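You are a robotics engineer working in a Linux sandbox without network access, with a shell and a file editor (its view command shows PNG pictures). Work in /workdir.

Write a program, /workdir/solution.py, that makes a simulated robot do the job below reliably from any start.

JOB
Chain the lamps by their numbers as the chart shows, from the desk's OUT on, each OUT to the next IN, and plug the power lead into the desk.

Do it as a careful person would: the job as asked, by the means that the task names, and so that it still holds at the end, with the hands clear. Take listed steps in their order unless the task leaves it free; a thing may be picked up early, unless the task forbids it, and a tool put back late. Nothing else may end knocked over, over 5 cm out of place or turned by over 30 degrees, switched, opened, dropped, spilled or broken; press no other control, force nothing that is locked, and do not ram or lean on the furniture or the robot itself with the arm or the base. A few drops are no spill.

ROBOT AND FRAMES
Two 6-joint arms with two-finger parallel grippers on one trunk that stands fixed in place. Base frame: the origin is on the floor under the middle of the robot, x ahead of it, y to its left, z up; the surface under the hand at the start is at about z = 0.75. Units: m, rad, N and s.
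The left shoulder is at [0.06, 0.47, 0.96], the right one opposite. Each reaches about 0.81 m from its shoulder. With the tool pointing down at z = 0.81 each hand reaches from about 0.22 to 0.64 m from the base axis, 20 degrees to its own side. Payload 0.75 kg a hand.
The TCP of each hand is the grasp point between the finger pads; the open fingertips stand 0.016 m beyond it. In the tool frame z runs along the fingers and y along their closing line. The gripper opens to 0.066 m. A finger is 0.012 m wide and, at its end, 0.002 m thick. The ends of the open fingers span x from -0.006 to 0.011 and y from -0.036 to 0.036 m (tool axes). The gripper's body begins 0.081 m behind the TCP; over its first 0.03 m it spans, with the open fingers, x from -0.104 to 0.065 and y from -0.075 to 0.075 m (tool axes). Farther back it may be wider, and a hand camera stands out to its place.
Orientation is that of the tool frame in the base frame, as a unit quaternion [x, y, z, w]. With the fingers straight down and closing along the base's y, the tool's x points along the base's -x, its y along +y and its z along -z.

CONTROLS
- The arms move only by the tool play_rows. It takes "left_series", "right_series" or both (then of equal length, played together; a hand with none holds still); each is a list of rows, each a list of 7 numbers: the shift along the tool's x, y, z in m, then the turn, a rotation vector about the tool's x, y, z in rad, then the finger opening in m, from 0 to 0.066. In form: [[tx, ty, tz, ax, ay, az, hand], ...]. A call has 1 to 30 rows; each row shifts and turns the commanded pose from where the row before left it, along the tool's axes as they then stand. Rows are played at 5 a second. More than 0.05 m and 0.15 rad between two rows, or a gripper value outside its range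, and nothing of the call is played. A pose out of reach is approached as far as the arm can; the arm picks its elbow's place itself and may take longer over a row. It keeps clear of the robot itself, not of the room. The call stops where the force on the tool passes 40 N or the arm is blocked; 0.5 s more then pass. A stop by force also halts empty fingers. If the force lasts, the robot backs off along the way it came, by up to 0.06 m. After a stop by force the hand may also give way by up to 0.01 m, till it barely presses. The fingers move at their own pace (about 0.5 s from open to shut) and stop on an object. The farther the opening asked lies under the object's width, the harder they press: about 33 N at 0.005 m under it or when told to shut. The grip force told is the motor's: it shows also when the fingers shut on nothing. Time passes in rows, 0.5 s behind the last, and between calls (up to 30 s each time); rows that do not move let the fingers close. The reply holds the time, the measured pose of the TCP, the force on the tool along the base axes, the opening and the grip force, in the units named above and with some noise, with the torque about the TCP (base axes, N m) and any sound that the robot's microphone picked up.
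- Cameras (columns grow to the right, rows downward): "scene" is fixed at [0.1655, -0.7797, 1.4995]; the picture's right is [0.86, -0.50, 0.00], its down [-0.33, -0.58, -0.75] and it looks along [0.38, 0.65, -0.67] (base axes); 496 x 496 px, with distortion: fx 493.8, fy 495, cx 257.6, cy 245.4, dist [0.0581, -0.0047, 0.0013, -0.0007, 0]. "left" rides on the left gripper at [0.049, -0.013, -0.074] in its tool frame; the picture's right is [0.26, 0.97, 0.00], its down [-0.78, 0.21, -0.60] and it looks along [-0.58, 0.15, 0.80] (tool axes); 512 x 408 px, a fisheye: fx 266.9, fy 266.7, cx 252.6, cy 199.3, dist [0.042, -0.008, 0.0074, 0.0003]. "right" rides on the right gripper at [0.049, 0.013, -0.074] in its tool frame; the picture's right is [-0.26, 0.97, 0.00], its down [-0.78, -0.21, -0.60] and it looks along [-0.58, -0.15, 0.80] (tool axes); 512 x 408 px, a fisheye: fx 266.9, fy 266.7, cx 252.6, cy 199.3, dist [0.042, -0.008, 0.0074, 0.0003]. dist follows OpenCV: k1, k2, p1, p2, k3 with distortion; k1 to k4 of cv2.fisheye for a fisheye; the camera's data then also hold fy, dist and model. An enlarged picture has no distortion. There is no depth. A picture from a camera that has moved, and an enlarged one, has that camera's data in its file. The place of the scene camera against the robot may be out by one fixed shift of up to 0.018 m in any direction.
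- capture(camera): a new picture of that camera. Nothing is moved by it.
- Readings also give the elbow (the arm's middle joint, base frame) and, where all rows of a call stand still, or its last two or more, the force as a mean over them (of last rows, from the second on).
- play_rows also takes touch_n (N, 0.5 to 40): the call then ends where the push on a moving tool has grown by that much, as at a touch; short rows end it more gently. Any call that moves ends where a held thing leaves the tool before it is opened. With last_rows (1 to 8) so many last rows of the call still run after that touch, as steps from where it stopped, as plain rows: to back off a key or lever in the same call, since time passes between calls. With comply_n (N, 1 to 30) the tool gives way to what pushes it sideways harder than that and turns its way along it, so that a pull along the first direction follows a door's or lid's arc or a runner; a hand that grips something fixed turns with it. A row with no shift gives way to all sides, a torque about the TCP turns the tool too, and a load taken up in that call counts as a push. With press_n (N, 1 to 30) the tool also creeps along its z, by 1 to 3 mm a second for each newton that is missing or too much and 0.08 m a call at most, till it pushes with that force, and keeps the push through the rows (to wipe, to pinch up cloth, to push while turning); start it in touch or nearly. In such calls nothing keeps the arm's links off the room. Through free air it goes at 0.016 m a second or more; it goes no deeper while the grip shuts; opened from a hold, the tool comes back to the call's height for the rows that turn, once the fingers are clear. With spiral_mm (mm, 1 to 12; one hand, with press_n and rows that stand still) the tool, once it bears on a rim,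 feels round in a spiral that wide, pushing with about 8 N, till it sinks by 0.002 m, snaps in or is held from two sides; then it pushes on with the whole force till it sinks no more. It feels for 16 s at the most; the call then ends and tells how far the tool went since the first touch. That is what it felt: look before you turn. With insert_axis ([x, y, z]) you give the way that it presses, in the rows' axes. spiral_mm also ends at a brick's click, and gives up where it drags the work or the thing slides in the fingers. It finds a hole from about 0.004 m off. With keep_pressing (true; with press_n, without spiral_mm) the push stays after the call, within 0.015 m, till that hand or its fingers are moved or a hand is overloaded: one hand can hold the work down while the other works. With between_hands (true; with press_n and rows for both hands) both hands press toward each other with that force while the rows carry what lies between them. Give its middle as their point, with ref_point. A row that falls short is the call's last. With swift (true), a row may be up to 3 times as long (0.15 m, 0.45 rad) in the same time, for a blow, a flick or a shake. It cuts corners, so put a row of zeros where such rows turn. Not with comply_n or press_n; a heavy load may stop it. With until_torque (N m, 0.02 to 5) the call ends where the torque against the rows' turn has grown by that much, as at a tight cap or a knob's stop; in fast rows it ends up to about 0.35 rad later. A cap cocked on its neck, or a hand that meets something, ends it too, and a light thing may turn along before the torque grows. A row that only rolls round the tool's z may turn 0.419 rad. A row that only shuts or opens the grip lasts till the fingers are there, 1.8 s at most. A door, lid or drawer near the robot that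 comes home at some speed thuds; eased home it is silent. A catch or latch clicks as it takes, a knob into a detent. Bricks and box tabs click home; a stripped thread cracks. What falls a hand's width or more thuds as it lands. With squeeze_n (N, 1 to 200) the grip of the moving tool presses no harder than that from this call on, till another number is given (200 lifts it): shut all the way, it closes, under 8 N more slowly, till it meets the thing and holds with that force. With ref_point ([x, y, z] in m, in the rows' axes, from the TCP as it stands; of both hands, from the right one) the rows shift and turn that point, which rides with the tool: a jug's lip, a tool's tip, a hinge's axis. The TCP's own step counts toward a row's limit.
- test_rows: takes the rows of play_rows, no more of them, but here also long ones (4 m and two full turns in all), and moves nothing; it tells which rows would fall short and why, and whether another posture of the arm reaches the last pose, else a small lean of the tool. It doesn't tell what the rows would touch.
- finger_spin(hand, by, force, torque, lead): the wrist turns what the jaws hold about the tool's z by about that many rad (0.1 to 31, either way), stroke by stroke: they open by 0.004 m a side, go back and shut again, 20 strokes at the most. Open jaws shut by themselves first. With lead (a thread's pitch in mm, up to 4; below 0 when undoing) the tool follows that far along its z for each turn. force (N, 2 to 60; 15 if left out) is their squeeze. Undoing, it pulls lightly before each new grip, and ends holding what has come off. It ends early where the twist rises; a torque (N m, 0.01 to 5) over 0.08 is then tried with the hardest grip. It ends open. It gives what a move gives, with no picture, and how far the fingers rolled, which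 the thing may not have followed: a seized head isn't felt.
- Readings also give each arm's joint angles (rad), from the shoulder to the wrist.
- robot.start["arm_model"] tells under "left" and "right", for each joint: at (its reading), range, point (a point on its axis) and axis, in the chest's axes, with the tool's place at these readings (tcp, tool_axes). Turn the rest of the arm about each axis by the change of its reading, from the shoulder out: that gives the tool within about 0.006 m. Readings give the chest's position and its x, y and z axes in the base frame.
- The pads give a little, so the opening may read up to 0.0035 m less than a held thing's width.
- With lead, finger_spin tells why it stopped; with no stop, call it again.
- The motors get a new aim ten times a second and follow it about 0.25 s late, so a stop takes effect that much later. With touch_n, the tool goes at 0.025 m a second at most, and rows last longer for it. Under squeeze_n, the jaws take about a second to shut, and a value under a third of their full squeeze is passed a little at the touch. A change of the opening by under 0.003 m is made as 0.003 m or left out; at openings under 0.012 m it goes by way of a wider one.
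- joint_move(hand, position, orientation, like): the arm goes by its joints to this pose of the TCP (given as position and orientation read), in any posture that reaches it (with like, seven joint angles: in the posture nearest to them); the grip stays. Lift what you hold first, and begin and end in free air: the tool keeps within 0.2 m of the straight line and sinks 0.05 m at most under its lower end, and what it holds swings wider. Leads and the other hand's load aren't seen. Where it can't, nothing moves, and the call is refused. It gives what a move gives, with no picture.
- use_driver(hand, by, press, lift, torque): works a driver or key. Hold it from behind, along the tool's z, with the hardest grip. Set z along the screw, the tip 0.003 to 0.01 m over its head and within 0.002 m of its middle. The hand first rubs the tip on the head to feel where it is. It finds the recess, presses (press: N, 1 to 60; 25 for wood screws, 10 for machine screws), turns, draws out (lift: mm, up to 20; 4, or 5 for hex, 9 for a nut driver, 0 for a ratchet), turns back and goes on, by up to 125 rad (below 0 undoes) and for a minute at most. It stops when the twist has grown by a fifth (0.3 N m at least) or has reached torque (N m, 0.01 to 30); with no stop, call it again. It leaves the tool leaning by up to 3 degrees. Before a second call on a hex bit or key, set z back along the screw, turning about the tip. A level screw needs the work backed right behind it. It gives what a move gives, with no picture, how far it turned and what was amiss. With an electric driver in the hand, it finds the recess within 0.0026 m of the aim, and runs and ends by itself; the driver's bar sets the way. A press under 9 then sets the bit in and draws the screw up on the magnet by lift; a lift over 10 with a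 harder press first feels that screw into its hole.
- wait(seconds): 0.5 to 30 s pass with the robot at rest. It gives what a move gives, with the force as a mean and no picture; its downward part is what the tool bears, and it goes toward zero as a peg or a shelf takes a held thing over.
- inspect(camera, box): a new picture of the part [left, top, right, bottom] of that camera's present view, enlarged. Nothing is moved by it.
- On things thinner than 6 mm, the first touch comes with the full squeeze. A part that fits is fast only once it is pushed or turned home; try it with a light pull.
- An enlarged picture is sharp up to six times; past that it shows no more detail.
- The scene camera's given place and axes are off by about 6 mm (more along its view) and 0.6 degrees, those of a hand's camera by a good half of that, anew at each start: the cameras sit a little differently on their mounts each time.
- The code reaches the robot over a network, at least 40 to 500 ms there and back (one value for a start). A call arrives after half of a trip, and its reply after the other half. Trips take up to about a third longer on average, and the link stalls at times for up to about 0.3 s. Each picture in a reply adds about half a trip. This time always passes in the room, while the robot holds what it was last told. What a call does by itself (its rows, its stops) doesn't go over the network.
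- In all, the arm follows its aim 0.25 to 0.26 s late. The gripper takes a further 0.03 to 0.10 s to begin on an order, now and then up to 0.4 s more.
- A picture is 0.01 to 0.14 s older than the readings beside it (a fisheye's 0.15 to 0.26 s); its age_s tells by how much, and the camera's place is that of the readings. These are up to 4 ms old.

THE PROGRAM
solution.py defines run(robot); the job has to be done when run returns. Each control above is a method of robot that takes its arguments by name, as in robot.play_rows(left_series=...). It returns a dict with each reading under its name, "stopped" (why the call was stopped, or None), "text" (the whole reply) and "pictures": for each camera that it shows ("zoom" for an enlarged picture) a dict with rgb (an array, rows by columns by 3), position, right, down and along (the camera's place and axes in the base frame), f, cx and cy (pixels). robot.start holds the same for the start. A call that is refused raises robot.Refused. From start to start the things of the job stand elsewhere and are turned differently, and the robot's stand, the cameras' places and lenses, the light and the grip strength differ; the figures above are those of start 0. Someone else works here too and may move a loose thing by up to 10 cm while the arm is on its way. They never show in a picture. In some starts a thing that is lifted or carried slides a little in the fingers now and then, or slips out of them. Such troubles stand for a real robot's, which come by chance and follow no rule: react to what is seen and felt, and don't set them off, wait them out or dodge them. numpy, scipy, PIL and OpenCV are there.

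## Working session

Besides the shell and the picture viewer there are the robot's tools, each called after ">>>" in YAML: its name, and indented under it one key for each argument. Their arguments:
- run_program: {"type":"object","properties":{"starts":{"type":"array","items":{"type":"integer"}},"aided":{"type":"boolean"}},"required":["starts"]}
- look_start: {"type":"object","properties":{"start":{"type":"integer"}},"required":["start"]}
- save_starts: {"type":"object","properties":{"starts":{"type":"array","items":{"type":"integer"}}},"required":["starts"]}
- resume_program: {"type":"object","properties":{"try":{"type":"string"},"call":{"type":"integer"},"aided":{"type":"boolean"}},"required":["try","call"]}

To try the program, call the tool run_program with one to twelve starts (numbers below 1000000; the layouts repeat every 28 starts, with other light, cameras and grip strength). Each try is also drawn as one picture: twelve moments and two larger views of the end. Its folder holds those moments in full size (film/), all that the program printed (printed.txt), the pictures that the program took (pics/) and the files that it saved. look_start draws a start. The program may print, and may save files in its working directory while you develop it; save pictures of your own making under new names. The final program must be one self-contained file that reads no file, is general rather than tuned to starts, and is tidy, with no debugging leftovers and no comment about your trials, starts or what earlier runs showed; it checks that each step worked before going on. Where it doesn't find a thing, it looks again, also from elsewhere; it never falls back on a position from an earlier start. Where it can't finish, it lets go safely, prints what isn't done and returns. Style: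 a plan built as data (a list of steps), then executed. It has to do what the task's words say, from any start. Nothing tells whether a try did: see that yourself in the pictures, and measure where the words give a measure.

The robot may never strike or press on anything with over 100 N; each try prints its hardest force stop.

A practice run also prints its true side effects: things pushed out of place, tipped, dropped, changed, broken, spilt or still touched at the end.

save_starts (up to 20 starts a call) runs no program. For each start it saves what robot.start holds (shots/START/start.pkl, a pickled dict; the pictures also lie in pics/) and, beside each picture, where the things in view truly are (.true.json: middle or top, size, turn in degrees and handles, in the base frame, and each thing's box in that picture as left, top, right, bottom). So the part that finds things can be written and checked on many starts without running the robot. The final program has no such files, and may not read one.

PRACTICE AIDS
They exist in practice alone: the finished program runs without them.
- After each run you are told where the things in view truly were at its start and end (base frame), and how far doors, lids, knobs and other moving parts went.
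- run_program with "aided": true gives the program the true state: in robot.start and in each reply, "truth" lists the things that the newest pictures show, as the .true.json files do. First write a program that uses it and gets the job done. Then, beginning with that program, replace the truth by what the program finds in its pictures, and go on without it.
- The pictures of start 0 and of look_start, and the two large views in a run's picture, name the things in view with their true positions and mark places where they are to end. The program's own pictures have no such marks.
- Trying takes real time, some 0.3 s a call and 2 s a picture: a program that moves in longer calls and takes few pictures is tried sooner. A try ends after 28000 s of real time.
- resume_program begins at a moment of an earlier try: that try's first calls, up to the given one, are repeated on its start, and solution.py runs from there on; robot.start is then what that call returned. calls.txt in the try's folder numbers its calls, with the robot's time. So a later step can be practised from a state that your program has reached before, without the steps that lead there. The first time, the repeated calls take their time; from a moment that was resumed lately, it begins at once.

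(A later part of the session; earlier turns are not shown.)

```bash
cd /workdir && cat src/f_job.py
```

```text
# ---------------------------------------------------------------- the job

# Tilts and skews of a grasp, the most wanted first.
DOCKING_TILTS = np.array([18, 22, 26, 30, 35]) * DEG
CARRYING_TILTS = np.array([18, 8, 0, 26, 35]) * DEG
SKEWS = np.array([0, 22, -22]) * DEG
TRAVEL_HEIGHT = 0.82
LAYING_DEPTH = 0.235    # how far before the row plugs are laid down, clear of the bench's edge
CORD_REACH = 0.27       # how far apart the cord lets its plugs lie without a pull
DRAW_BACK = 40 * MM     # takes a plug from under a cord
TIPPING_ROLL = 54 * DEG
SLIDING_PUSHES = (2, 5, 8, 11, 13, 15, *[17] * 10)
FLUSH = 3 * MM          # how far a plug that has clicked may seem to stand out
ATTEMPTS = 14
MOST_MENDS = 3


@dataclass(eq=False)
class Step:
    """Put a plug into a socket."""
    title: str
    socket: Socket
    plug: Plug              # as it was last seen
    twin: "Step" = None     # the step for the lead's other plug

    @property
    def colour(self):
        return self.plug.colour

    def hindrance(self, later, poses, margin=0.0):
        """How far a later step's plug, at these poses, is in the way of this step's lead.

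        It must keep out of the lanes before both sockets. Unless its own socket lies between
        them, it must also keep out of the cord's arch, which it would hook when carried out.
        """
        sockets = [step.socket for step in (self, self.twin) if step not in (None, later)]
        ends = np.array([socket.pose[:2, 3] for socket in sockets])
        half = np.ptp(ends[:, 1]) / 2
        depths = [socket.intrusion(poses, margin) for socket in sockets]
        if half and abs(later.socket.pose[1, 3] - ends[:, 1].mean()) > half:
            ahead, aside = ((poses @ np.r_[BODY.mean(axis=0), 1])[..., :2] - ends.mean(axis=0)).T
            arch = 0.05 + 0.11 * np.sqrt(np.maximum(1 - (aside / half) ** 2, 0))
            depths.append(np.minimum(arch + ahead, half - np.abs(aside)) + margin)
        return np.max(depths, axis=0)

    def crossing(self, target, twin_pose):
        """How far the cord reaches over the lead's other plug when this one is at a place."""
        anchor = self.plug.anchor
        side = np.sign(self.socket.pose[1, 3] - self.twin.socket.pose[1, 3])
        ends = place(twin_pose, np.outer((LEAD_TIP[1, 0], BODY[0, 0]), X))
        return np.max((ends - anchor) @ unit_vector(np.cross(Z, target - anchor)) * side)


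def easiest(options, ease):
    """The first option that is easy, or else the least hard one, with its ease."""
    best = (None, -np.inf)
    for option in options:
        value = ease(option)
        if value > best[1]:
            best = (option, value)
        if value >= 1:
            break
    return best


class Job:
    def __init__(self, robot):
        self.hands = [Hand(robot, "left"), Hand(robot, "right")]
        self.rig = Rig(self.hands)
        self.working = None     # the hand that is over the bench
        self.plan = []
        self.mends = 0          # how many of the pops that were heard have been seen to

    @property
    def waiting(self):
        """The steps that are still to be done, in their order."""
        return list(dict.fromkeys(step for step in self.plan if not step.socket.lead))

    # -- getting about

    def travel(self, hand, pose, pace=0.04):
        """Go to a pose, clear of all that lies on the bench, with the other hand out of the way."""
        if self.working not in (None, hand):
            self.park(self.working)
        self.working = hand
        start, end = (shifted(at, Z * max(TRAVEL_HEIGHT - at[2, 3], 0)) for at in (hand.pose, pose))
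        rise, descent = ([way] if low[2, 3] < TRAVEL_HEIGHT else []
                         for way, low in ((start, hand.pose), (pose, pose)))
        hand.move(*rise, *hand.halfway(start, end), end, *descent, pace=pace)

    def park(self, hand):
        self.working = None
        self.travel(hand, pointing((0.30, 0.40 * hand.side, 1.0), 0))
        self.working = None

    def hand_at(self, y):
        return self.hands[0] if y > 0 else self.hands[1]

    def view_from(self, hand, position, tilt, *part):
        """A picture from about this place, as far as the arm takes it with ease."""
        options = [pointing(position + Y * hand.side * aside, tilt + lean * DEG)
                   for aside in (0, 0.04, 0.08, 0.12) for lean in (0, -10, 10, -20)]
        hand.opening = WIDE_OPEN
        self.travel(hand, easiest(options, lambda pose: hand.ease(pose) + 0.3)[0])
        return hand.look(*part)

    # -- finding the lamps and the desk

    def find_fingers(self, hand):
        for x, y in ((0.27, 0.16), (0.25, 0.30), (0.30, 0.08), (0.22, 0.22)):
            self.travel(hand, pointing((x, y * hand.side, 0.95), 0))
            if hand.find_fingers():
                return
        raise Failure(f"the {hand.name} camera doesn't show its fingers")

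    def find_row(self, hand):
        """About how far ahead the lamps' fronts stand."""
        if self.rig.units:
            return self.rig.front
        for x, y in ((0.36, 0.12), (0.36, 0.32), (0.42, 0.10), (0.30, 0.10)):
            view = self.view_from(hand, np.array([x, y * hand.side, 1.02]), 30 * DEG)
            labels = label_places(view)
            if labels:
                return np.median(labels, axis=0)[0] - LABEL_CENTRE[0]
        raise Failure("no lamp is seen")

    def scan_row(self, hand, back, height, first):
        """Pass along the hand's half of the row till nothing more is to be found there."""
        front = self.find_row(hand)
        for y in hand.side * np.arange(first, 0.62, 0.11):
            view = self.view_from(hand, np.array([front - back, y, height]), 30 * DEG)
            self.rig.sight_lamps(hand, view)
            if self.rig.lamps and not self.rig.desk:
                self.rig.sight_desk(hand, view)
            outermost = max((unit.pose[1, 3] * hand.side for unit in self.rig.units), default=0)
            if y * hand.side > outermost + (0.05 if self.rig.desk else 0.2):
                break

    def survey(self):
        for hand in self.hands:
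            self.park(hand)
        for back, height, first in ((0.07, 0.89, 0.03), (0.085, 0.90, 0.08), (0.055, 0.91, 0.05)):
            for hand in self.hands:
                if hand.mount is hand.given_mount:
                    self.find_fingers(hand)
                self.scan_row(hand, back, height, first)
            if len(self.rig.lamps) == LAMP_COUNT and self.rig.desk:
                return
        desk = "the desk" if self.rig.desk else "no desk"
        raise Failure(f"{len(self.rig.lamps)} lamps and {desk} are seen")

    def sweep(self, count):
        """The y's from which the bench before the whole row is overlooked."""
        ys = [socket.pose[1, 3] for socket in self.rig.sockets]
        return np.linspace(min(ys) + 0.02, max(ys) + 0.02, count)

    def calibrate(self):
        """See the row once more, with the arms about as they are when they take plugs."""
        for y in self.sweep(6):
            hand = self.hand_at(y)
            view = self.view_from(hand, np.array([self.rig.front - 0.11, y, 0.92]), 0)
            self.rig.sight_again(hand, view)
        self.rig.note_gaps()

    def look_at(self, socket, aside):
        """A near picture of a socket and the rest of its unit."""
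        hand = self.hand_at(socket.pose[1, 3])
        options = [pointing(place(socket.pose, (-back, aside, 0.06 + abs(aside))), tilt)
                   for back in (0.02, 0.04) for tilt in DOCKING_TILTS]
        hand.opening = WIDE_OPEN
        self.travel(hand, easiest(options, lambda pose: hand.ease(pose) + 0.4)[0])
        return hand.look(place(socket.pose, (0, -socket.offset / 2, 5 * MM)), half=110)

    def find_unit(self, socket):
        """Find a socket's unit anew, first from afar, as a cord may have dragged it forward."""
        x, y = socket.unit.pose[:2, 3]
        view = self.view_from(self.hand_at(y), np.array([x - 0.13, y, 0.93]), 20 * DEG)
        if socket.unit.follow(view) is None:
            socket.unit.follow(view, forward=0.06)
        socket.unit.follow(self.look_at(socket, 0))

    # -- finding plugs

    def overlook(self, x, y, height=1.0):
        """The map of the bench round a place."""
        front = self.rig.front_at(y)
        middle = np.array([min(x, front - 0.105), y, BENCH])
        view = self.view_from(self.hand_at(y), np.array([middle[0] - 0.055, y, height]), 8 * DEG,
                              middle, 120)
        for socket in self.rig.sockets:
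            if socket.lead:
                Plug(socket.lead, socket.pose).hide(view)
        return Overview(view, front)

    def find_leads(self):
        """Each lead as its left and its right plug, seen from the bend of its cord."""
        found = {colour: [] for colour in LEAD_COLOURS}
        for back, count, enough in ((0.10, 5, 2), (0.21, 5, 1), (0.13, 8, 1)):
            for y in self.sweep(count)[::-1]:
                overview = self.overlook(self.rig.front - back, y)
                for colour, known in found.items():
                    clear = [plug for plug in overview.plugs(colour) if plug.quality > 0.6]
                    found[colour] = distinct(known + clear)[:2]
            if all(len(plugs) >= enough for plugs in found.values()):
                return [self.left_and_right(plugs) for plugs in found.values()]
        missing = [colour for colour, plugs in found.items() if not plugs]
        raise Failure(f"no {' or '.join(missing)} lead is seen")

    @staticmethod
    def left_and_right(plugs):
        """A lead's plugs in the order that leaves its cord uncrossed; from one, a guess at both."""
        leftward = unit_vector(sum(plug.lying[:3, 1] for plug in plugs) + 0.5 * Y)
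        if len(plugs) == 1:
            return [Plug(plugs[0].colour, shifted(plugs[0].pose, side * leftward * 28 * MM))
                    for side in (1, -1)]
        return sorted(plugs, key=lambda plug: -leftward @ plug.middle)

    def identify(self, plugs):
        """Give plugs of one colour to the steps whose plugs lay nearest; tells which these are."""
        steps = [step for step in self.waiting if plugs and step.colour == plugs[0].colour]
        apart = [[np.sum((step.plug.middle - plug.middle) ** 2) for plug in plugs]
                 for step in steps]
        pairs = list(zip(*linear_sum_assignment(apart))) if steps else []
        for row, column in pairs:
            steps[row].plug = plugs[column]
        return [steps[row] for row, _ in pairs]

    def find_plug(self, step, overview):
        """Find a step's plug anew, from farther and farther round; or else the lead's other one."""
        wanted = sum(other.colour == step.colour for other in self.waiting)
        x, y = np.mean([other.plug.middle[:2] for other in self.waiting
                        if other.colour == step.colour], axis=0)
        places = [(x, y), step.plug.middle[:2]]
        places += [(x - 0.06, y + aside, 0.96) for aside in (0.07, -0.07)]
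        places += [(self.rig.front - back, along) for back in (0.10, 0.21)
                   for along in sorted(self.sweep(5), key=lambda along: abs(along - y))]
        found = [plug for plug in overview.plugs(step.colour)
                 if abs(plug.middle[1] - overview.view.eye[1]) < 0.1]
        for index, position in enumerate(places):
            clear = sum(plug.quality > 0.65 for plug in found)
            if clear >= wanted or (found and index >= (4 if clear else 9)):
                break
            found = distinct(found + self.overlook(*position).plugs(step.colour))
        if not found:
            raise Failure(f"no loose {step.colour} plug is seen")
        if step not in self.identify(found[:wanted]):
            step.plug, step.twin.plug = step.twin.plug, step.plug

    # -- choosing how to take a plug and where to put it

    def grasp_ease(self, grasp, plug_pose):
        tool = plug_pose @ grasp.pose
        if self.rig.clearance(tool, grasp.opening) < 2 * MM:
            return -1.0
        return grasp.hand.ease(tool) + 0.3

    def taking_ease(self, plug):
        """Tells of a grasp how well it takes a plug, and draws it from under a plugged cord."""
        plugged = {socket.lead for socket in self.rig.sockets} & set(LEAD_COLOURS)
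        drawn = [plug.lying @ frame(-X * DRAW_BACK)] if plug.is_crossed(plugged) else []
        return lambda grasp: min([self.grasp_ease(grasp, plug.lying)]
                                 + [max(self.grasp_ease(grasp, pose), 0.3) for pose in drawn])

    @staticmethod
    def dock_ease(grasp, socket):
        return min(grasp.hand.ease(socket.pose @ frame(-X * back) @ grasp.shut.pose)
                   for back in (0, STAND_OFF + 10 * MM))

    def best_docker(self, socket):
        return easiest((Grasp(*way) for way in product(self.hands, DOCKING_TILTS)),
                       lambda grasp: self.dock_ease(grasp, socket))[0]

    def grasps(self, plug, attempt, tilts, skews):
        """The ways to take a plug, with the fingers where least lies in their way."""
        overview = plug.overview
        clutter = overview.clutter(plug)

        def in_the_way(along, half):
            zone = lattice(9, half, 0, step=1.5) + X * (along - 2 * MM)
            return overview.at(clutter, place(plug.lying, zone)).mean()

        along, snug = Grasp.along, in_the_way(Grasp.along, 24) > 0.03 or attempt % 4 == 3
        if snug:
            alongs = np.roll([-17 * MM, -24 * MM, -10 * MM], -(attempt // 2))
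            along = min(alongs, key=lambda at: in_the_way(at, 12) - 0.03 * (at == alongs[0]))
        return [Grasp(hand, tilt, skew, along, snug)
                for skew in skews for hand in self.hands for tilt in tilts]

    def docking_grasp(self, plug, socket, attempt):
        """A grasp that takes the plug from where it lies right into the socket, or None."""
        grasps, taking = self.grasps(plug, attempt, DOCKING_TILTS, SKEWS), self.taking_ease(plug)
        docking = {grasp: self.dock_ease(grasp, socket) for grasp in grasps if not grasp.skew}
        grasp, ease = easiest(
            grasps, lambda grasp: min(docking[grasp.shut], taking(grasp)) - 0.3 * abs(grasp.skew))
        return grasp if ease > min(0.6 - 0.04 * attempt, max(docking.values()) - 0.2) else None

    def carrying_grasp(self, plug, attempt):
        """Any grasp that takes the plug from where it lies, or None."""
        grasps = self.grasps(plug, attempt, CARRYING_TILTS, (*SKEWS, np.pi))
        narrow = [replace(grasp, along=along * MM, snug=True)
                  for along in (-17, -24, -10, -29) for grasp in grasps]
        for options in (grasps, narrow):
            grasp, ease = easiest(options, self.taking_ease(plug))
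            if ease >= 0.3:
                return grasp
        return None

    def free_spot(self, step, plug, ease, roll=0.0):
        """A near place, free and with ease(place) good, where the plug's cord will let it lie."""
        overview, anchor = plug.overview, plug.anchor
< truncated lines 312-321 >
...overview.at(free * overview.CELL, points),
                          self.rig.front_at(points[..., 1]) - 30 * MM - points[..., 0])
        cost = (np.linalg.norm(middles - plug.middle, axis=1) + 0.03 * np.abs(yaws)
                + 0.3 * np.abs(middles[:, 1] - step.socket.pose[1, 3])
                + 400 * np.mean(np.maximum(24 * MM - room, 0) ** 2, axis=1)
                + 0.05 * (1 - overview.at(overview.shown, points).mean(axis=1))
                + 12 * sum(socket.intrusion(spots) for socket in self.rig.sockets if socket.lead))
        waiting = self.waiting
        earlier = {other.colour: other for other in waiting[:waiting.index(step)]}
        for index, other in enumerate(earlier.values()):
            cost += (3 if index else 12) * other.hindrance(step, spots, 8 * MM)
        if step.twin and step.twin.socket.lead:
            root = place(step.twin.socket.pose, BODY[0] * X)
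            pull = np.maximum(np.linalg.norm(points[:, -1] - root, axis=1) - CORD_REACH, 0)
            slack = pull < pull.min() + 20 * MM
            spots, cost = spots[slack], (cost + 12 * pull)[slack]
        rolled = frame(Z * 13 * MM, turn(X * roll)) if roll else np.eye(4)
        return easiest((spots[index] @ rolled for index in np.argsort(cost)), ease)

    # -- taking and putting down

    def take(self, grasp, plug):
        """Shut the fingers on a plug, leading them by pictures."""
        hand = grasp.hand
        hand.opening = grasp.opening
        self.travel(hand, shifted(plug.lying @ frame(-X * 12 * MM), Z * 30 * MM) @ grasp.pose)
        if not plug.follow(hand.look(plug.middle, half=100), 12, 28):
            raise Failure(f"the {plug.colour} plug isn't where it was seen")
        for height, learn in ((20, 0.9), (12, 0.6), (0, 0)):
            hand.glide(shifted(plug.lying @ grasp.pose, Z * height * MM), learn)
        view = hand.look(plug.middle, half=90)
        if not plug.follow(view, 5):
            raise Failure(f"the {plug.colour} plug isn't between the fingers")
        hand.grip(0.0)
        return Hold(grasp, plug, view)

    def lift(self, hold):
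        """Lift a plug a little, drawing it from under what may lie over it."""
        hand, plug = hold.hand, hold.plug
        backward, tip = -plug.lying[:3, 0], place(plug.pose, plug.tip[1] * X)
        near_row = np.clip(tip[0] - self.rig.front_at(tip[1]) + 50 * MM, 0, 35 * MM)
        from_under = (15 * MM if hold.hemmed_in else DRAW_BACK) * hold.covered
        drawn = hand.drawn(backward * max(-backward[0] * near_row, from_under))
        hand.move(shifted(drawn, Z * 4 * MM), shifted(drawn, Z * 22 * MM), pace=0.015)
        hold.check()
        if hold.by_its_sides:
            hold.look()
        if hold.covered:
            hand.move(hand.drawn(backward * 30 * MM), pace=0.015)
            hold.look()

    @contextmanager
    def picked_up(self, grasp, plug):
        """Gives the hold on a lifted plug; if what follows fails, the plug is laid back."""
        hold, hand = self.take(grasp, plug), grasp.hand
        try:
            self.lift(hold)
            yield hold
        except Failure:
            if hand.opening == 0 and hand.gap > 5 * MM:
                hand.glide(shifted(hand.pose, -X * 20 * MM))
                self.carry(hold, shifted(hold.taken_at, Z * 20 * MM))
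                hand.glide(shifted(hold.taken_at, Z * 3 * MM))
            raise

    def let_go(self, hand):
        """Open the fingers without a jerk and take them up and back."""
        hand.relax()
        hand.grip(max(26 * MM, hand.opening))
        hand.move(shifted(hand.pose, (-8 * MM, 0, 40 * MM)), pace=0.015)

    def carry(self, hold, tool):
        """Go to a pose; a plug that has a cord over it is kept low, so as not to hoist that."""
        if np.linalg.norm(tool[:2, 3] - hold.hand.pose[:2, 3]) < 60 * MM and hold.covered:
            hold.hand.move(tool, pace=0.015)
        else:
            self.travel(hold.hand, tool, pace=0.025)

    def put_down(self, hold, spot):
        self.carry(hold, hold.tool_for(shifted(spot, Z * 18 * MM)))
        for height, learn in ((7, 0.8), (1, 0)):
            hold.hand.glide(hold.tool_for(shifted(spot, Z * height * MM)), learn)
        self.let_go(hold.hand)
        hold.plug.pose = spot

    def lay_free(self, step, hold, plug):
        """Put a plug that is covered or didn't lie flat down nearby, free and flat."""
        rolls, least = ((TIPPING_ROLL, -TIPPING_ROLL), 0) if hold.on_its_side else ((0,), 35 * MM)

        def ease(spot):
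            far_enough = np.linalg.norm(spot[:2, 3] - plug.pose[:2, 3]) >= least
            return self.grasp_ease(hold.grasp, spot) + 0.3 if far_enough else -1

        spots = [self.free_spot(step, plug, ease, roll) for roll in rolls]
        self.put_down(hold, max(spots, key=lambda found: min(found[1], 1) - np.linalg.norm(
            found[0][:3, 3] - plug.middle))[0])

    def set_aside(self, step, attempt, onward=lambda spot: 1):
        """Move a step's plug to a free place at which onward(place) is good."""
        plug, grasp = step.plug, self.carrying_grasp(step.plug, attempt)
        if not grasp:
            raise Failure(f"the {plug.colour} plug is out of reach")

        def ease_at(spot):
            there = onward(spot)
            return there if there < 0.3 else min(there, self.grasp_ease(grasp.shut, spot) + 0.3)

        spot, ease = self.free_spot(step, plug, ease_at)
        if ease < 0.3:
            raise Failure(f"there is no place for the {plug.colour} plug")
        with self.picked_up(grasp, plug) as hold:
            self.put_down(hold, spot)

    def make_way(self, step, target, attempt):
        """Move the lead's other plug on if this one would pass over it; tells whether it did.

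        A cord that gets crossed draws into a loop, which leaves it too short.
        """
        twin = step.twin
        if twin not in self.waiting or not twin.plug.overview:
            return False
        now, then = (step.crossing(at, twin.plug.lying) for at in (step.plug.middle, target))
        if now > 0 or then < 5 * MM:
            return False
        self.set_aside(twin, attempt,
                       lambda spot: 1 if step.crossing(target, spot) < -30 * MM else -1)
        return True

    # -- one step

    def slide_back(self, socket):
        """Slide a socket's unit against the rail by its middle; a plug's push would turn it."""
        face = level(socket.unit.pose[:3, 3] + Z * (SOCKET_HEIGHT + 6 * MM), self.rig.yaw)
        ways = (Grasp(*way, along=-4.6 * MM) for way in product(self.hands, DOCKING_TILTS[2:]))
        grasp = easiest(ways, lambda way: min(way.hand.ease(face @ frame(X * ahead) @ way.pose)
                                              for ahead in (-25 * MM, 15 * MM)))[0]
        hand, depth = grasp.hand, -2 * MM
        hand.opening = 12 * MM
        self.travel(hand, face @ frame(-X * 25 * MM) @ grasp.pose)
        for back, learn in ((14, 0.9), (7, 0.6), (2, 0)):
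            hand.glide(face @ frame(-X * back * MM) @ grasp.pose, learn)
        for force in SLIDING_PUSHES:
            contact = face @ frame(X * (depth + 2 * MM))
            stopped = hand.press(contact @ grasp.pose, contact, force)
            before, depth = depth, between(face, hand.pose @ inverse(grasp.pose))[0]
            if stopped or (force == SLIDING_PUSHES[-1] and depth < before + MM):
                break
        hand.relax()
        hand.move(shifted(hand.pose, (-15 * MM, 0, 10 * MM)), pace=0.015)
        socket.unit.pose = level(socket.unit.pose[:3, 3] + X * max(depth - 2 * MM, 0), self.rig.yaw)
        socket.unit.backed = socket.unit.follow(self.look_at(socket, 0)) is not None

    def in_the_way(self, step, overview):
        """A later step whose plug, as a map shows it, is in the way of this step's lead."""
        for colour in dict.fromkeys(later.colour for later in self.waiting):
            plugs = [plug for plug in overview.plugs(colour) if plug.quality > 0.6]
            for later in self.identify(plugs[:2]) if colour != step.colour else ():
                if step.hindrance(later, later.plug.lying) > 3 * MM:
                    return later
        return None

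    def connect(self, step, attempt):
        """One round of a step: it clears the way, brings the plug within reach or plugs it in."""
        socket, clearing = step.socket, attempt < 6
        if not socket.unit.backed:
            self.slide_back(socket)
        suspects = [later.plug.middle for later in self.waiting if later.colour != step.colour
                    and clearing and step.hindrance(later, later.plug.lying) > 3 * MM]
        for position in (*suspects, socket.pose[:3, 3]):
            overview = self.overlook(*position[:2])
            later = clearing and self.in_the_way(step, overview)
            if later and self.carrying_grasp(later.plug, attempt):
                spot = self.free_spot(later, later.plug, lambda _: 1)[0]
                return self.make_way(later, spot[:3, 3], attempt) or self.set_aside(later, attempt)
        self.find_plug(step, overview)
        if (step.twin in self.waiting and step.twin.plug.overview
                and (attempt == 10 or not self.carrying_grasp(step.plug, attempt))):
            step.plug, step.twin.plug = step.twin.plug, step.plug
        if clearing and self.make_way(step, place(socket.pose, -X * 45 * MM), attempt):
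            return None
        plug = copy(step.plug)
        grasp = self.docking_grasp(plug, socket, attempt)
        if not grasp:
            docker = self.best_docker(socket)
            return self.set_aside(step, attempt, lambda spot: self.grasp_ease(docker, spot))
        with self.picked_up(grasp, step.plug) as hold:
            if hold.covered or not hold.by_its_sides:
                return self.lay_free(step, hold, plug)
            docking = Docking(hold, socket)
            self.travel(hold.hand, docking.approach(-STAND_OFF - 15 * MM, (0, 10 * MM)), pace=0.025)
            docking.enter()
        socket.lead, socket.grasp = plug.colour, Grasp(grasp.hand, grasp.tilt)
        socket.unit.backed = socket.clicked = docking.push_home()
        return self.let_go(hold.hand)

    def is_home(self, step):
        """Whether the step's plug sits right in its socket; one that stands out is pushed again."""
        socket, standing_out = step.socket, []
        for aside in (0, -socket.offset / 2, socket.offset / 2):
            view, plug = self.look_at(socket, aside), Plug(step.colour, socket.pose)
            seen, rest = plug.follow(view, 10, loose=False), copy(view)
            if seen:
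                plug.hide(rest)
            unit_pose = socket.unit.follow(rest)
            if unit_pose is None:
                self.find_unit(socket)
            elif socket.looks_empty(rest):
                socket.lead = None
                return False
            elif seen:
                gap = plug.standing_out(view, unit_pose @ frame(socket.centre))
                if gap < (FLUSH if socket.clicked else MM):
                    return True
                standing_out.append((gap, plug))
        if socket.clicked and len(standing_out) < 2:
            print(f"{step.title}: the plug has clicked, but isn't seen clearly")
            return True
        if not standing_out:
            socket.lead = None
            return False
        gap, plug = min(standing_out, key=lambda entry: entry[0])
        docking = Docking(self.take(socket.grasp, plug), socket)
        docking.observe(with_tip=False)
        socket.clicked = docking.push_home() or (socket.clicked and gap < FLUSH + MM)
        self.let_go(docking.hand)
        return socket.clicked

    def mend(self):
        """After the pop of a plug coming out, go over the steps that were done."""
        if self.mends < min(sum(hand.pops for hand in self.hands), MOST_MENDS):
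            self.mends += 1
            for unit in self.rig.units:
                unit.doubted = True
            for step in [step for step in dict.fromkeys(self.plan) if step.socket.lead]:
                self.carry_out(step)

    def carry_out(self, step):
        for attempt in range(ATTEMPTS):
            try:
                self.mend()
                if step.socket.unit.doubted:
                    self.find_unit(step.socket)
                if not step.socket.lead:
                    self.connect(step, attempt)
                if step.socket.lead and self.is_home(step):
                    return
            except Failure as failure:
                print(f"{step.title}: {failure}")
                step.socket.unit.doubted = True
                if self.working:
                    self.let_go(self.working)
        raise Failure(f"{step.title} couldn't be plugged")

    def make_plan(self, leads):
        """The steps in the chart's order, each link with the lead that lies nearest to it."""
        desk = self.rig.desk
        chain = [("the desk's OUT", next(socket for socket in desk.sockets if not socket.round))]
        for number, lamp in enumerate(self.rig.numbered_lamps(), 1):
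            inlet, outlet = (lamp.sockets[index] for index in np.argsort(lamp.lettering))
            chain += [(f"lamp {number}'s IN", inlet), (f"lamp {number}'s OUT", outlet)]
        links = list(zip(chain[0::2], chain[1::2]))
        ends = np.array([[socket.pose[1, 3] for _, socket in link] for link in links])
        lying = np.array([[plug.middle[1] for plug in lead] for lead in leads])
        nearest = linear_sum_assignment((ends.mean(axis=1)[:, None] - lying.mean(axis=1)) ** 2)[1]
        steps = []
        for link, (start, end), index in zip(links, ends, nearest):
            plugs = leads[index] if start > end else leads[index][::-1]
            first, second = (Step(*named, plug) for named, plug in zip(link, plugs))
            first.twin, second.twin = second, first
            steps += [first, second]
        socket = next(socket for socket in desk.sockets if socket.round)
        power = Step("the desk's power socket", socket,
                     Plug(POWER, socket.pose @ frame((-0.1, 0.05, 0))))
        # A step that is already done is only checked: so the chain is gone over before the power,
        # and the plug beside the power's once more after it.
        return steps + steps[::-1] + [power, steps[0]]


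def run(robot):
    job = Job(robot)
    try:
        job.survey()
        job.calibrate()
        job.plan = job.make_plan(job.find_leads())
        for step in job.plan:
            job.carry_out(step)
    except (Failure, robot.Refused) as failure:
        undone = ", ".join(step.title for step in job.waiting) if job.plan else "any socket"
        print(f"Stopped: {failure}. Not plugged: {undone}.")
    for hand in job.hands:
        try:
            if hand.opening == 0:
                job.let_go(hand)
            job.park(hand)
        except (Failure, robot.Refused) as failure:
            print(f"The {hand.name} hand isn't parked: {failure}.")
```

```bash
cd /workdir && cat src/d_plugs.py
```

```text
# ---------------------------------------------------------------- plugs
# A plug's frame sits in the middle of its body's front, x pointing along its tip.

POWER = "black"
HUES = {"yellow": (56, 13), "orange": (29, 12), "red": (1, 14), "blue": (215, 22)}
LEAD_COLOURS = (*HUES, "white")
CORD_SWING = 0.11       # the length over which a cord bends when its plug is moved aside
BENCH_COLOUR = np.array([101.0, 140.0, 122.0])
# How far a plug's pose may be off, along and about its axes.
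OVERVIEW_SPREAD = np.r_[4 * MM, 4 * MM, MM, 2 * DEG, 2 * DEG, 8 * DEG]
LYING_SPREAD = np.r_[3 * MM, 3 * MM, 2.5 * MM, 4 * DEG, 4 * DEG, 6 * DEG]
SEATED_SPREAD = np.r_[5 * MM, 0.5 * MM, 0.1 * MM, DEG, 0.2 * DEG, 3 * DEG]


def box(back, front, width, height):
    """Low and high corner of a box round the x axis, from millimetres."""
    return np.array([[back, -width / 2, -height / 2], [front, width / 2, height / 2]]) * MM


BODY = box(-31.5, 0, 17, 15.2)
BOOT = box(-38, -31, 8.5, 8.5)
CORD_END = box(-60, -38, 6.5, 6.5)
LEAD_TIP = box(0, 11, 11.9, 8)
POWER_TIP = box(0, 8.5, 4.4, 4.4)


def balanced(view):
    """The picture, scaled so that the bench has its usual colour."""
    red, green, blue = view.rgb.transpose(2, 0, 1)
    bench = (green > 1.17 * red) & (green > 1.02 * blue) & (blue > 0.97 * red) & (green > 45)
    if bench.mean() < 0.02:
        return view.rgb
    usual = np.median(view.rgb[bench], axis=0)
    tint = BENCH_COLOUR / usual * usual[1] / BENCH_COLOUR[1]
    lit = np.percentile(green[bench], 70) / 1.05
    return (view.rgb * tint * BENCH_COLOUR[1] / lit).astype(np.float32)


def colour_masks(view, leeway=1.0):
    """For each colour of lead, and for the bench, the pixels that have it."""
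    smooth = cv2.GaussianBlur(balanced(view), (0, 0), 0.7)
    hue, saturation, value = cv2.cvtColor(smooth / 255, cv2.COLOR_RGB2HSV).transpose(2, 0, 1)

    def near(middle, half):
        return np.abs((hue - middle + 180) % 360 - 180) < half

    masks = {colour: near(middle, half * leeway) & (saturation > 0.43 / leeway) & (value > 0.2)
             for colour, (middle, half) in HUES.items()}
    masks["bench"] = near(150, 35) & (saturation > 0.16) & (value > 0.17)
    masks["white"] = (saturation < 0.22) & (value > 0.52 / leeway ** 0.8) & ~masks["bench"]
    dark_grey = (saturation < 0.3) & (value < 0.36 * leeway ** 0.5) & ~masks["bench"]
    masks[POWER] = dark_grey | (value < 0.14)
    return masks


def other_cords(view, colour, among):
    """Mask of what has one of some colours, other than this one, over at least a cord's width."""
    masks = colour_masks(view)
    width = int(np.clip(view.focal[0] / 130, 2, 6))
    found = np.zeros(view.grey.shape, np.uint8)
    for other in set(among) - {colour}:
        found |= cv2.erode(masks[other].astype(np.uint8), np.ones((width, width)))
    return cv2.dilate(found, np.ones((2 * width, 2 * width)))


def colour_strength(view, colour):
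    """An image that is high on things of this colour and low on the bench."""
    red, green, blue = balanced(view).transpose(2, 0, 1)
    total = red + green + blue + 100
    if colour == POWER:
        return np.minimum(400 * (red - green) / total, 0) - 0.3 * np.maximum(green, 50)
    if colour == "white":
        return np.minimum(600 * (red - green) / total, 0) + 0.5 * np.minimum(red, 140)
    if colour == "blue":
        excess = 400 * (blue - 0.6 * green - 0.4 * red) / total
    elif colour == "yellow":
        excess = 300 * (red - blue) / total + 14
    else:
        excess = 300 * (red - 0.5 * green - 0.5 * blue) / total + 18
    return 80 * np.tanh(excess / 60)


def silhouette(eye, low, high, rounding=0.0, count=6):
    """Outline of a box with rounded edges, as seen from a point of its own frame."""
    low, high = np.array(low) + rounding, np.array(high) - rounding
    parts = []
    for along in range(3):
        first, second = (along + 1) % 3, (along + 2) % 3
        for signs in product((-1, 1), repeat=2):
            start = low.copy()
            start[[first, second]] = np.where(np.array(signs) > 0, high[[first, second]],
                                              low[[first, second]])
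            facing = (eye - start)[[first, second]] * signs > 0
            if facing[0] != facing[1]:
                axis = np.eye(3)[along]
                out = unit_vector(np.cross(axis, eye - start))
                out *= np.sign(out[[first, second]] @ signs)
                start += out * rounding
                parts.append(segment(start, start + axis * (high - low), out,
                                     count * (2 if along == 0 else 1), 0.85))
    return np.vstack(parts)


def barrel_rim(eye, length, radius):
    """Outline of the end of a round tip, as seen from a point of its own frame."""
    angles = np.arctan2(eye[1], eye[2]) + np.linspace(-1, 1, 12)[:, None]
    out = Y * np.sin(angles) + Z * np.cos(angles)
    return np.c_[X * length + out * radius, np.cross(X, out), out, 0 * angles]


@dataclass(eq=False)
class Plug:
    colour: str
    pose: np.ndarray
    quality: float = 0.0
    tipless: bool = False           # a fit has found no tip where one should show
    overview: "Overview" = None     # the map on which it was found

    @property
    def seen(self):
        return self.quality > 0.5

    @property
    def tip(self):
        return POWER_TIP if self.colour == POWER else LEAD_TIP

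    @property
    def middle(self):
        return place(self.pose, BODY.mean(axis=0))

    @property
    def lying(self):
        """The plug's pose on the bench: level, unless it is clearly propped up."""
        middle = np.r_[self.middle[:2], max(self.middle[2], BENCH + BODY[1, 2])]
        pitch = -self.pose[2, 0] if abs(self.pose[2, 0]) > 5 * DEG else 0
        return (level(middle, heading(self.pose)) @ frame(rotation=turn(Y * pitch))
                @ frame(-BODY.mean(axis=0)))

    @property
    def anchor(self):
        """The point of the cord round which the plug swings when it is moved aside."""
        return place(self.lying, -X * (CORD_SWING + 16 * MM))

    def outline(self, view, pose, with_tip=False, any_change=False):
        """The plug's outline; the black one's front end shows against dark things by its gloss."""
        eye = place(inverse(pose), view.eye)
        body = silhouette(eye, *BODY, 1.7 * MM, 10)
        body = body[~pierces(eye, body[:, :3], *BOOT) & ~pierces(eye, body[:, :3], *CORD_END)]
        body[:, 9] = any_change or (self.colour == POWER) & (body[:, 0] > -8 * MM)
        if not with_tip:
            return body
        tip = (barrel_rim(eye, *self.tip[1, :2]) if self.colour == POWER
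               else silhouette(eye, *self.tip, count=10))
        tip[:, 9] = 1
        return np.vstack([body, tip[~pierces(eye, tip[:, :3], *BODY)]])

    def shift(self, view, search, with_tip=False):
        """Put the plug where its outline shows best, within some millimetres along its axes."""
        step = 1 if max(search) < 15 else 2
        shifts = lattice(*search, step=step) @ self.pose[:3, :3].T
        self.pose = best_shift(view, colour_strength(view, self.colour), self.pose,
                               self.outline(view, self.pose, with_tip), shifts, step * MM,
                               toll=0.005 / step ** 2)[0]

    def refine(self, view, spread, reaches, prior=None, **outline):
        """Fit the plug's outline to a picture."""
        fit = fit_outline(view, colour_strength(view, self.colour), self.pose,
                          lambda pose: self.outline(view, pose, **outline), spread, reaches,
                          prior, least=2.5)
        self.pose = fit.pose
        self.quality = fit.share if self.coloured_share(view) > 0.5 else 0.0
        on_tip = fit.visible & (fit.edges[:, 0] > 0)
        self.tipless = on_tip.sum() >= 15 and fit.agreeing[on_tip].mean() < 0.2

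    def settle(self, view, spread, reaches, **outline):
        """Like refine; a white plug looks longer by its tip, and is also tried farther back."""
        tries = [Plug(self.colour, self.pose @ frame(-X * back * MM))
                 for back in ((0, 6) if self.colour == "white" else (0,))]
        for plug in tries:
            plug.refine(view, spread, reaches, **outline)
        best = max(tries, key=lambda plug: plug.quality)
        self.pose, self.quality = best.pose, best.quality

    def coloured_share(self, view):
        """How much of the body's visible part has about the plug's colour."""
        body = view.outline(place(self.pose, corners(BODY[0] + 2 * MM, BODY[1] - 2 * MM)))
        visible = (body > 0) & (view.blocked == 0)
        return colour_masks(view, 2.0)[self.colour][visible].mean() if visible.any() else 0.0

    def follow(self, view, *searches, loose=True):
        """Find the plug again within some millimetres; tells whether it is there."""
        view.blocked |= other_cords(view, self.colour, HUES)
        start, with_tip = self.pose, loose and self.colour == "white"
        for search, (rise, slack) in product(searches, ((0, 1), (6, 2))):
            self.pose = start
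            self.shift(view, (search, search, rise), with_tip)
            self.settle(view, slack * LYING_SPREAD, (2.5, 1.5, 1, 0.6), with_tip=with_tip)
            if self.seen:
                return True
        self.pose = start
        return False

    def search_slid(self, view, pivot):
        """The pose that shows best if the plug has slid and pitched between the fingers."""
        image, edges = colour_strength(view, self.colour), self.outline(view, self.pose)
        shifts = lattice(10.5, 0, 6, step=1.5) @ self.pose[:3, :3].T
        poses = [self.pose @ frame(X * pivot, turn(Y * pitch)) @ frame(-X * pivot)
                 for pitch in np.arange(-24, 25, 6) * DEG]
        return max((best_shift(view, image, pose, edges, shifts, depth=MM, toll=0.005)
                    for pose in poses), key=lambda found: found[1])[0]

    def standing_out(self, view, mouth):
        """How far the plug stands out of a socket, judged by its part clear of the plate."""
        seated = Plug(self.colour, mouth @ level((0, 0, 0), between(mouth, self.pose)[5]))
        view.blocked = view.blocked | view.outline(place(mouth, corners(*box(-9, 0, 28, 24))))
        seated.shift(view, (8, 0, 0))
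        seated.refine(view, SEATED_SPREAD, (2, 1, 0.6))
        return -between(mouth, (seated if seated.seen else self).pose)[0]

    def foreign_share(self, view, patch, height, among=LEAD_COLOURS):
        """How much of a level patch, given in the plug's frame, shows other leads."""
        among = HUES if self.colour == POWER else among     # the black plug's gloss looks white
        others = other_cords(view, self.colour, among)
        inside = view.outline(place(self.pose, corners(*patch) + Z * height))
        return (others * inside).sum() / max(inside.sum(), 1)

    def is_covered(self, view, rear, front=-MM):
        """Whether another lead's cord lies over the plug, between two places along it."""
        return self.foreign_share(view, box(rear / MM, front / MM, 13, 0), BODY[1, 2]) > 0.12

    def tip_is_covered(self, view):
        """Whether a cord lies on the tip; a white one looks like the tip, but hides its edges."""
        return self.tipless or self.foreign_share(view, box(0, 10, 10, 0), 4 * MM, HUES) > 0.12

    def is_hemmed_in(self, view):
        """Whether another lead's cord passes close behind the plug."""
        return self.foreign_share(view, box(-58, -22, 28, 0), 0) > 0.05

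    def is_crossed(self, among):
        """Whether the map shows the cord of one of some leads on both sides of the plug's front."""
        flanks = [box(-10, 11, 6, 0) + Y * side * 13 * MM for side in (1, -1)]
        return all(self.foreign_share(self.overview.view, flank, 4 * MM, among) > 0.05
                   for flank in flanks)

    def hide(self, view):
        """Mark the part of a picture that the plug covers."""
        for part in (BODY, self.tip):
            grown = corners(part[0] - 0.5 * MM, part[1] + 0.5 * MM)
            view.blocked = view.blocked | view.outline(place(self.pose, grown))


def distinct(plugs):
    """Of plugs that were seen more than once, the clearest sighting; the clearest plugs first."""
    kept = []
    for plug in sorted(plugs, key=lambda plug: -plug.quality):
        if all(np.linalg.norm(plug.middle - other.middle) > 22 * MM for other in kept):
            kept.append(plug)
    return kept


class Overview:
    """A map of the bench before the row, from a picture that looks down on it."""

    CELL = 2 * MM

    def __init__(self, view, front):
        self.view = view
        self.corner = np.array([front - 180 * self.CELL, view.eye[1] - 150 * self.CELL, 0])
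        self.ground = self.corner + np.dstack([*np.mgrid[:180, :300] * self.CELL,
                                               np.full((180, 300), BENCH + 9 * MM)])
        pixels = view.project(self.ground)
        self.shown = np.pad(view.shows(pixels)[1:-1, 1:-1], 1).astype(np.float32)
        self.layers = {name: sample(mask.astype(np.float32), pixels) * self.shown
                       for name, mask in colour_masks(view).items()}
        bench = cv2.erode((self.layers["bench"] > 0.5).astype(np.uint8), np.ones((5, 5)))
        if bench.any():
            cv2.fillConvexPoly(bench, cv2.convexHull(cv2.findNonZero(bench)), 1)
        self.on_bench = bench > 0

    def at(self, layer, points):
        return sample(layer, (points - self.corner)[..., 1::-1] / self.CELL)

    def likeness(self, colour, filled, middles, yaws):
        """How much like a plug it looks at each of these places, for each of these headings."""
        own = self.layers[colour]
        turns = np.array([turn(Z * yaw) for yaw in yaws])

        def patch(layer, aheads, asides):
            points = np.array(list(product(aheads, asides, [0]))) * MM - BODY.mean(axis=0)
            return self.at(layer, middles[:, None, None] + points @ turns.transpose(0, 2, 1))

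        length, width, fan = range(-29, -2, 5), (-6, -2, 2, 6), range(-8, 9, 2)
        body = patch(filled, length, width).mean(axis=2)
        cord, more_cord = (patch(own, (back,), fan).max(axis=2) for back in (-48, -58))
        whole = patch(self.shown, (-44, 20), (0,)).min(axis=2)
        score = (body - 0.5 * patch(own, length, (-13, 13)).mean(axis=2)
                 + 0.2 * patch(filled, (-35, -38), (-2, 2)).mean(axis=2)
                 - 0.3 * patch(own, (-38, -42), (-8, 8)).mean(axis=2)
                 + 0.3 * (cord - patch(own, (18,), fan).max(axis=2))
                 - 0.2 * patch(own, (5, 8), (-7, 7)).mean(axis=2)
                 - 0.2 * patch(self.layers["bench"], (3, 6), (-1, 1)).mean(axis=2))
        return (score * (body > 0.65) * (patch(own, length, width).mean(axis=2) > 0.4)
                * (np.maximum(np.minimum(cord, more_cord), whole) > 0.4))

    def plugs(self, colour):
        """The loose plugs of a colour, the clearest first."""
        own = self.layers[colour]
        others = np.max([self.layers[other] for other in LEAD_COLOURS if other != colour], axis=0)
        filled = np.maximum(own, 0.8 * others)
        middles = self.ground[(cv2.blur(filled, (5, 5)) > 0.7) & (cv2.blur(own, (9, 9)) > 0.35)
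                              & self.on_bench & (cv2.blur(own, (21, 21)) < 0.7)]
        if not len(middles):
            return []
        yaws = np.arange(-180, 180, 10) * DEG
        scores = self.likeness(colour, filled, middles, yaws)
        view = copy(self.view)
        view.blocked = view.blocked | other_cords(view, colour, HUES)
        plugs = []
        for _ in range(3):
            index, which = np.unravel_index(scores.argmax(), scores.shape)
            if scores[index, which] < 0.8:
                break
            middle = level((*middles[index, :2], BENCH + BODY[1, 2]), yaws[which])
            plug = Plug(colour, middle @ frame(-BODY.mean(axis=0)), overview=self)
            plug.settle(view, OVERVIEW_SPREAD, (3, 2, 1.5))
            ends = place(plug.pose, np.outer((-44 * MM, 14 * MM), X))
            plug.quality *= 0.8 + 0.2 * self.at(self.shown, ends).min()
            if plug.quality > 0.45:
                plugs.append(plug)
            local = np.abs(place(inverse(middle), middles))
            scores[(local[:, 0] < 28 * MM) & (local[:, 1] < 13 * MM)] = 0
        return distinct(plugs)

    def clutter(self, plug):
        """A layer of all that lies on the bench but this plug and the end of its cord."""
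        view = copy(self.view)
        view.blocked = np.zeros_like(view.blocked)
        for low, high in (BODY, plug.tip, BOOT, box(-75, -38, 22, 8)):
            view.blocked |= view.outline(place(plug.pose, corners(low - 1.5 * MM, high + 1.5 * MM)))
        bare = (self.layers["bench"] < 0.5) & (self.shown > 0)
        other = np.max([layer for colour, layer in self.layers.items()
                        if colour not in (plug.colour, "bench", "white", POWER)], axis=0) > 0.5
        return (other | bare & view.shows(view.project(self.ground))).astype(np.float32)
```

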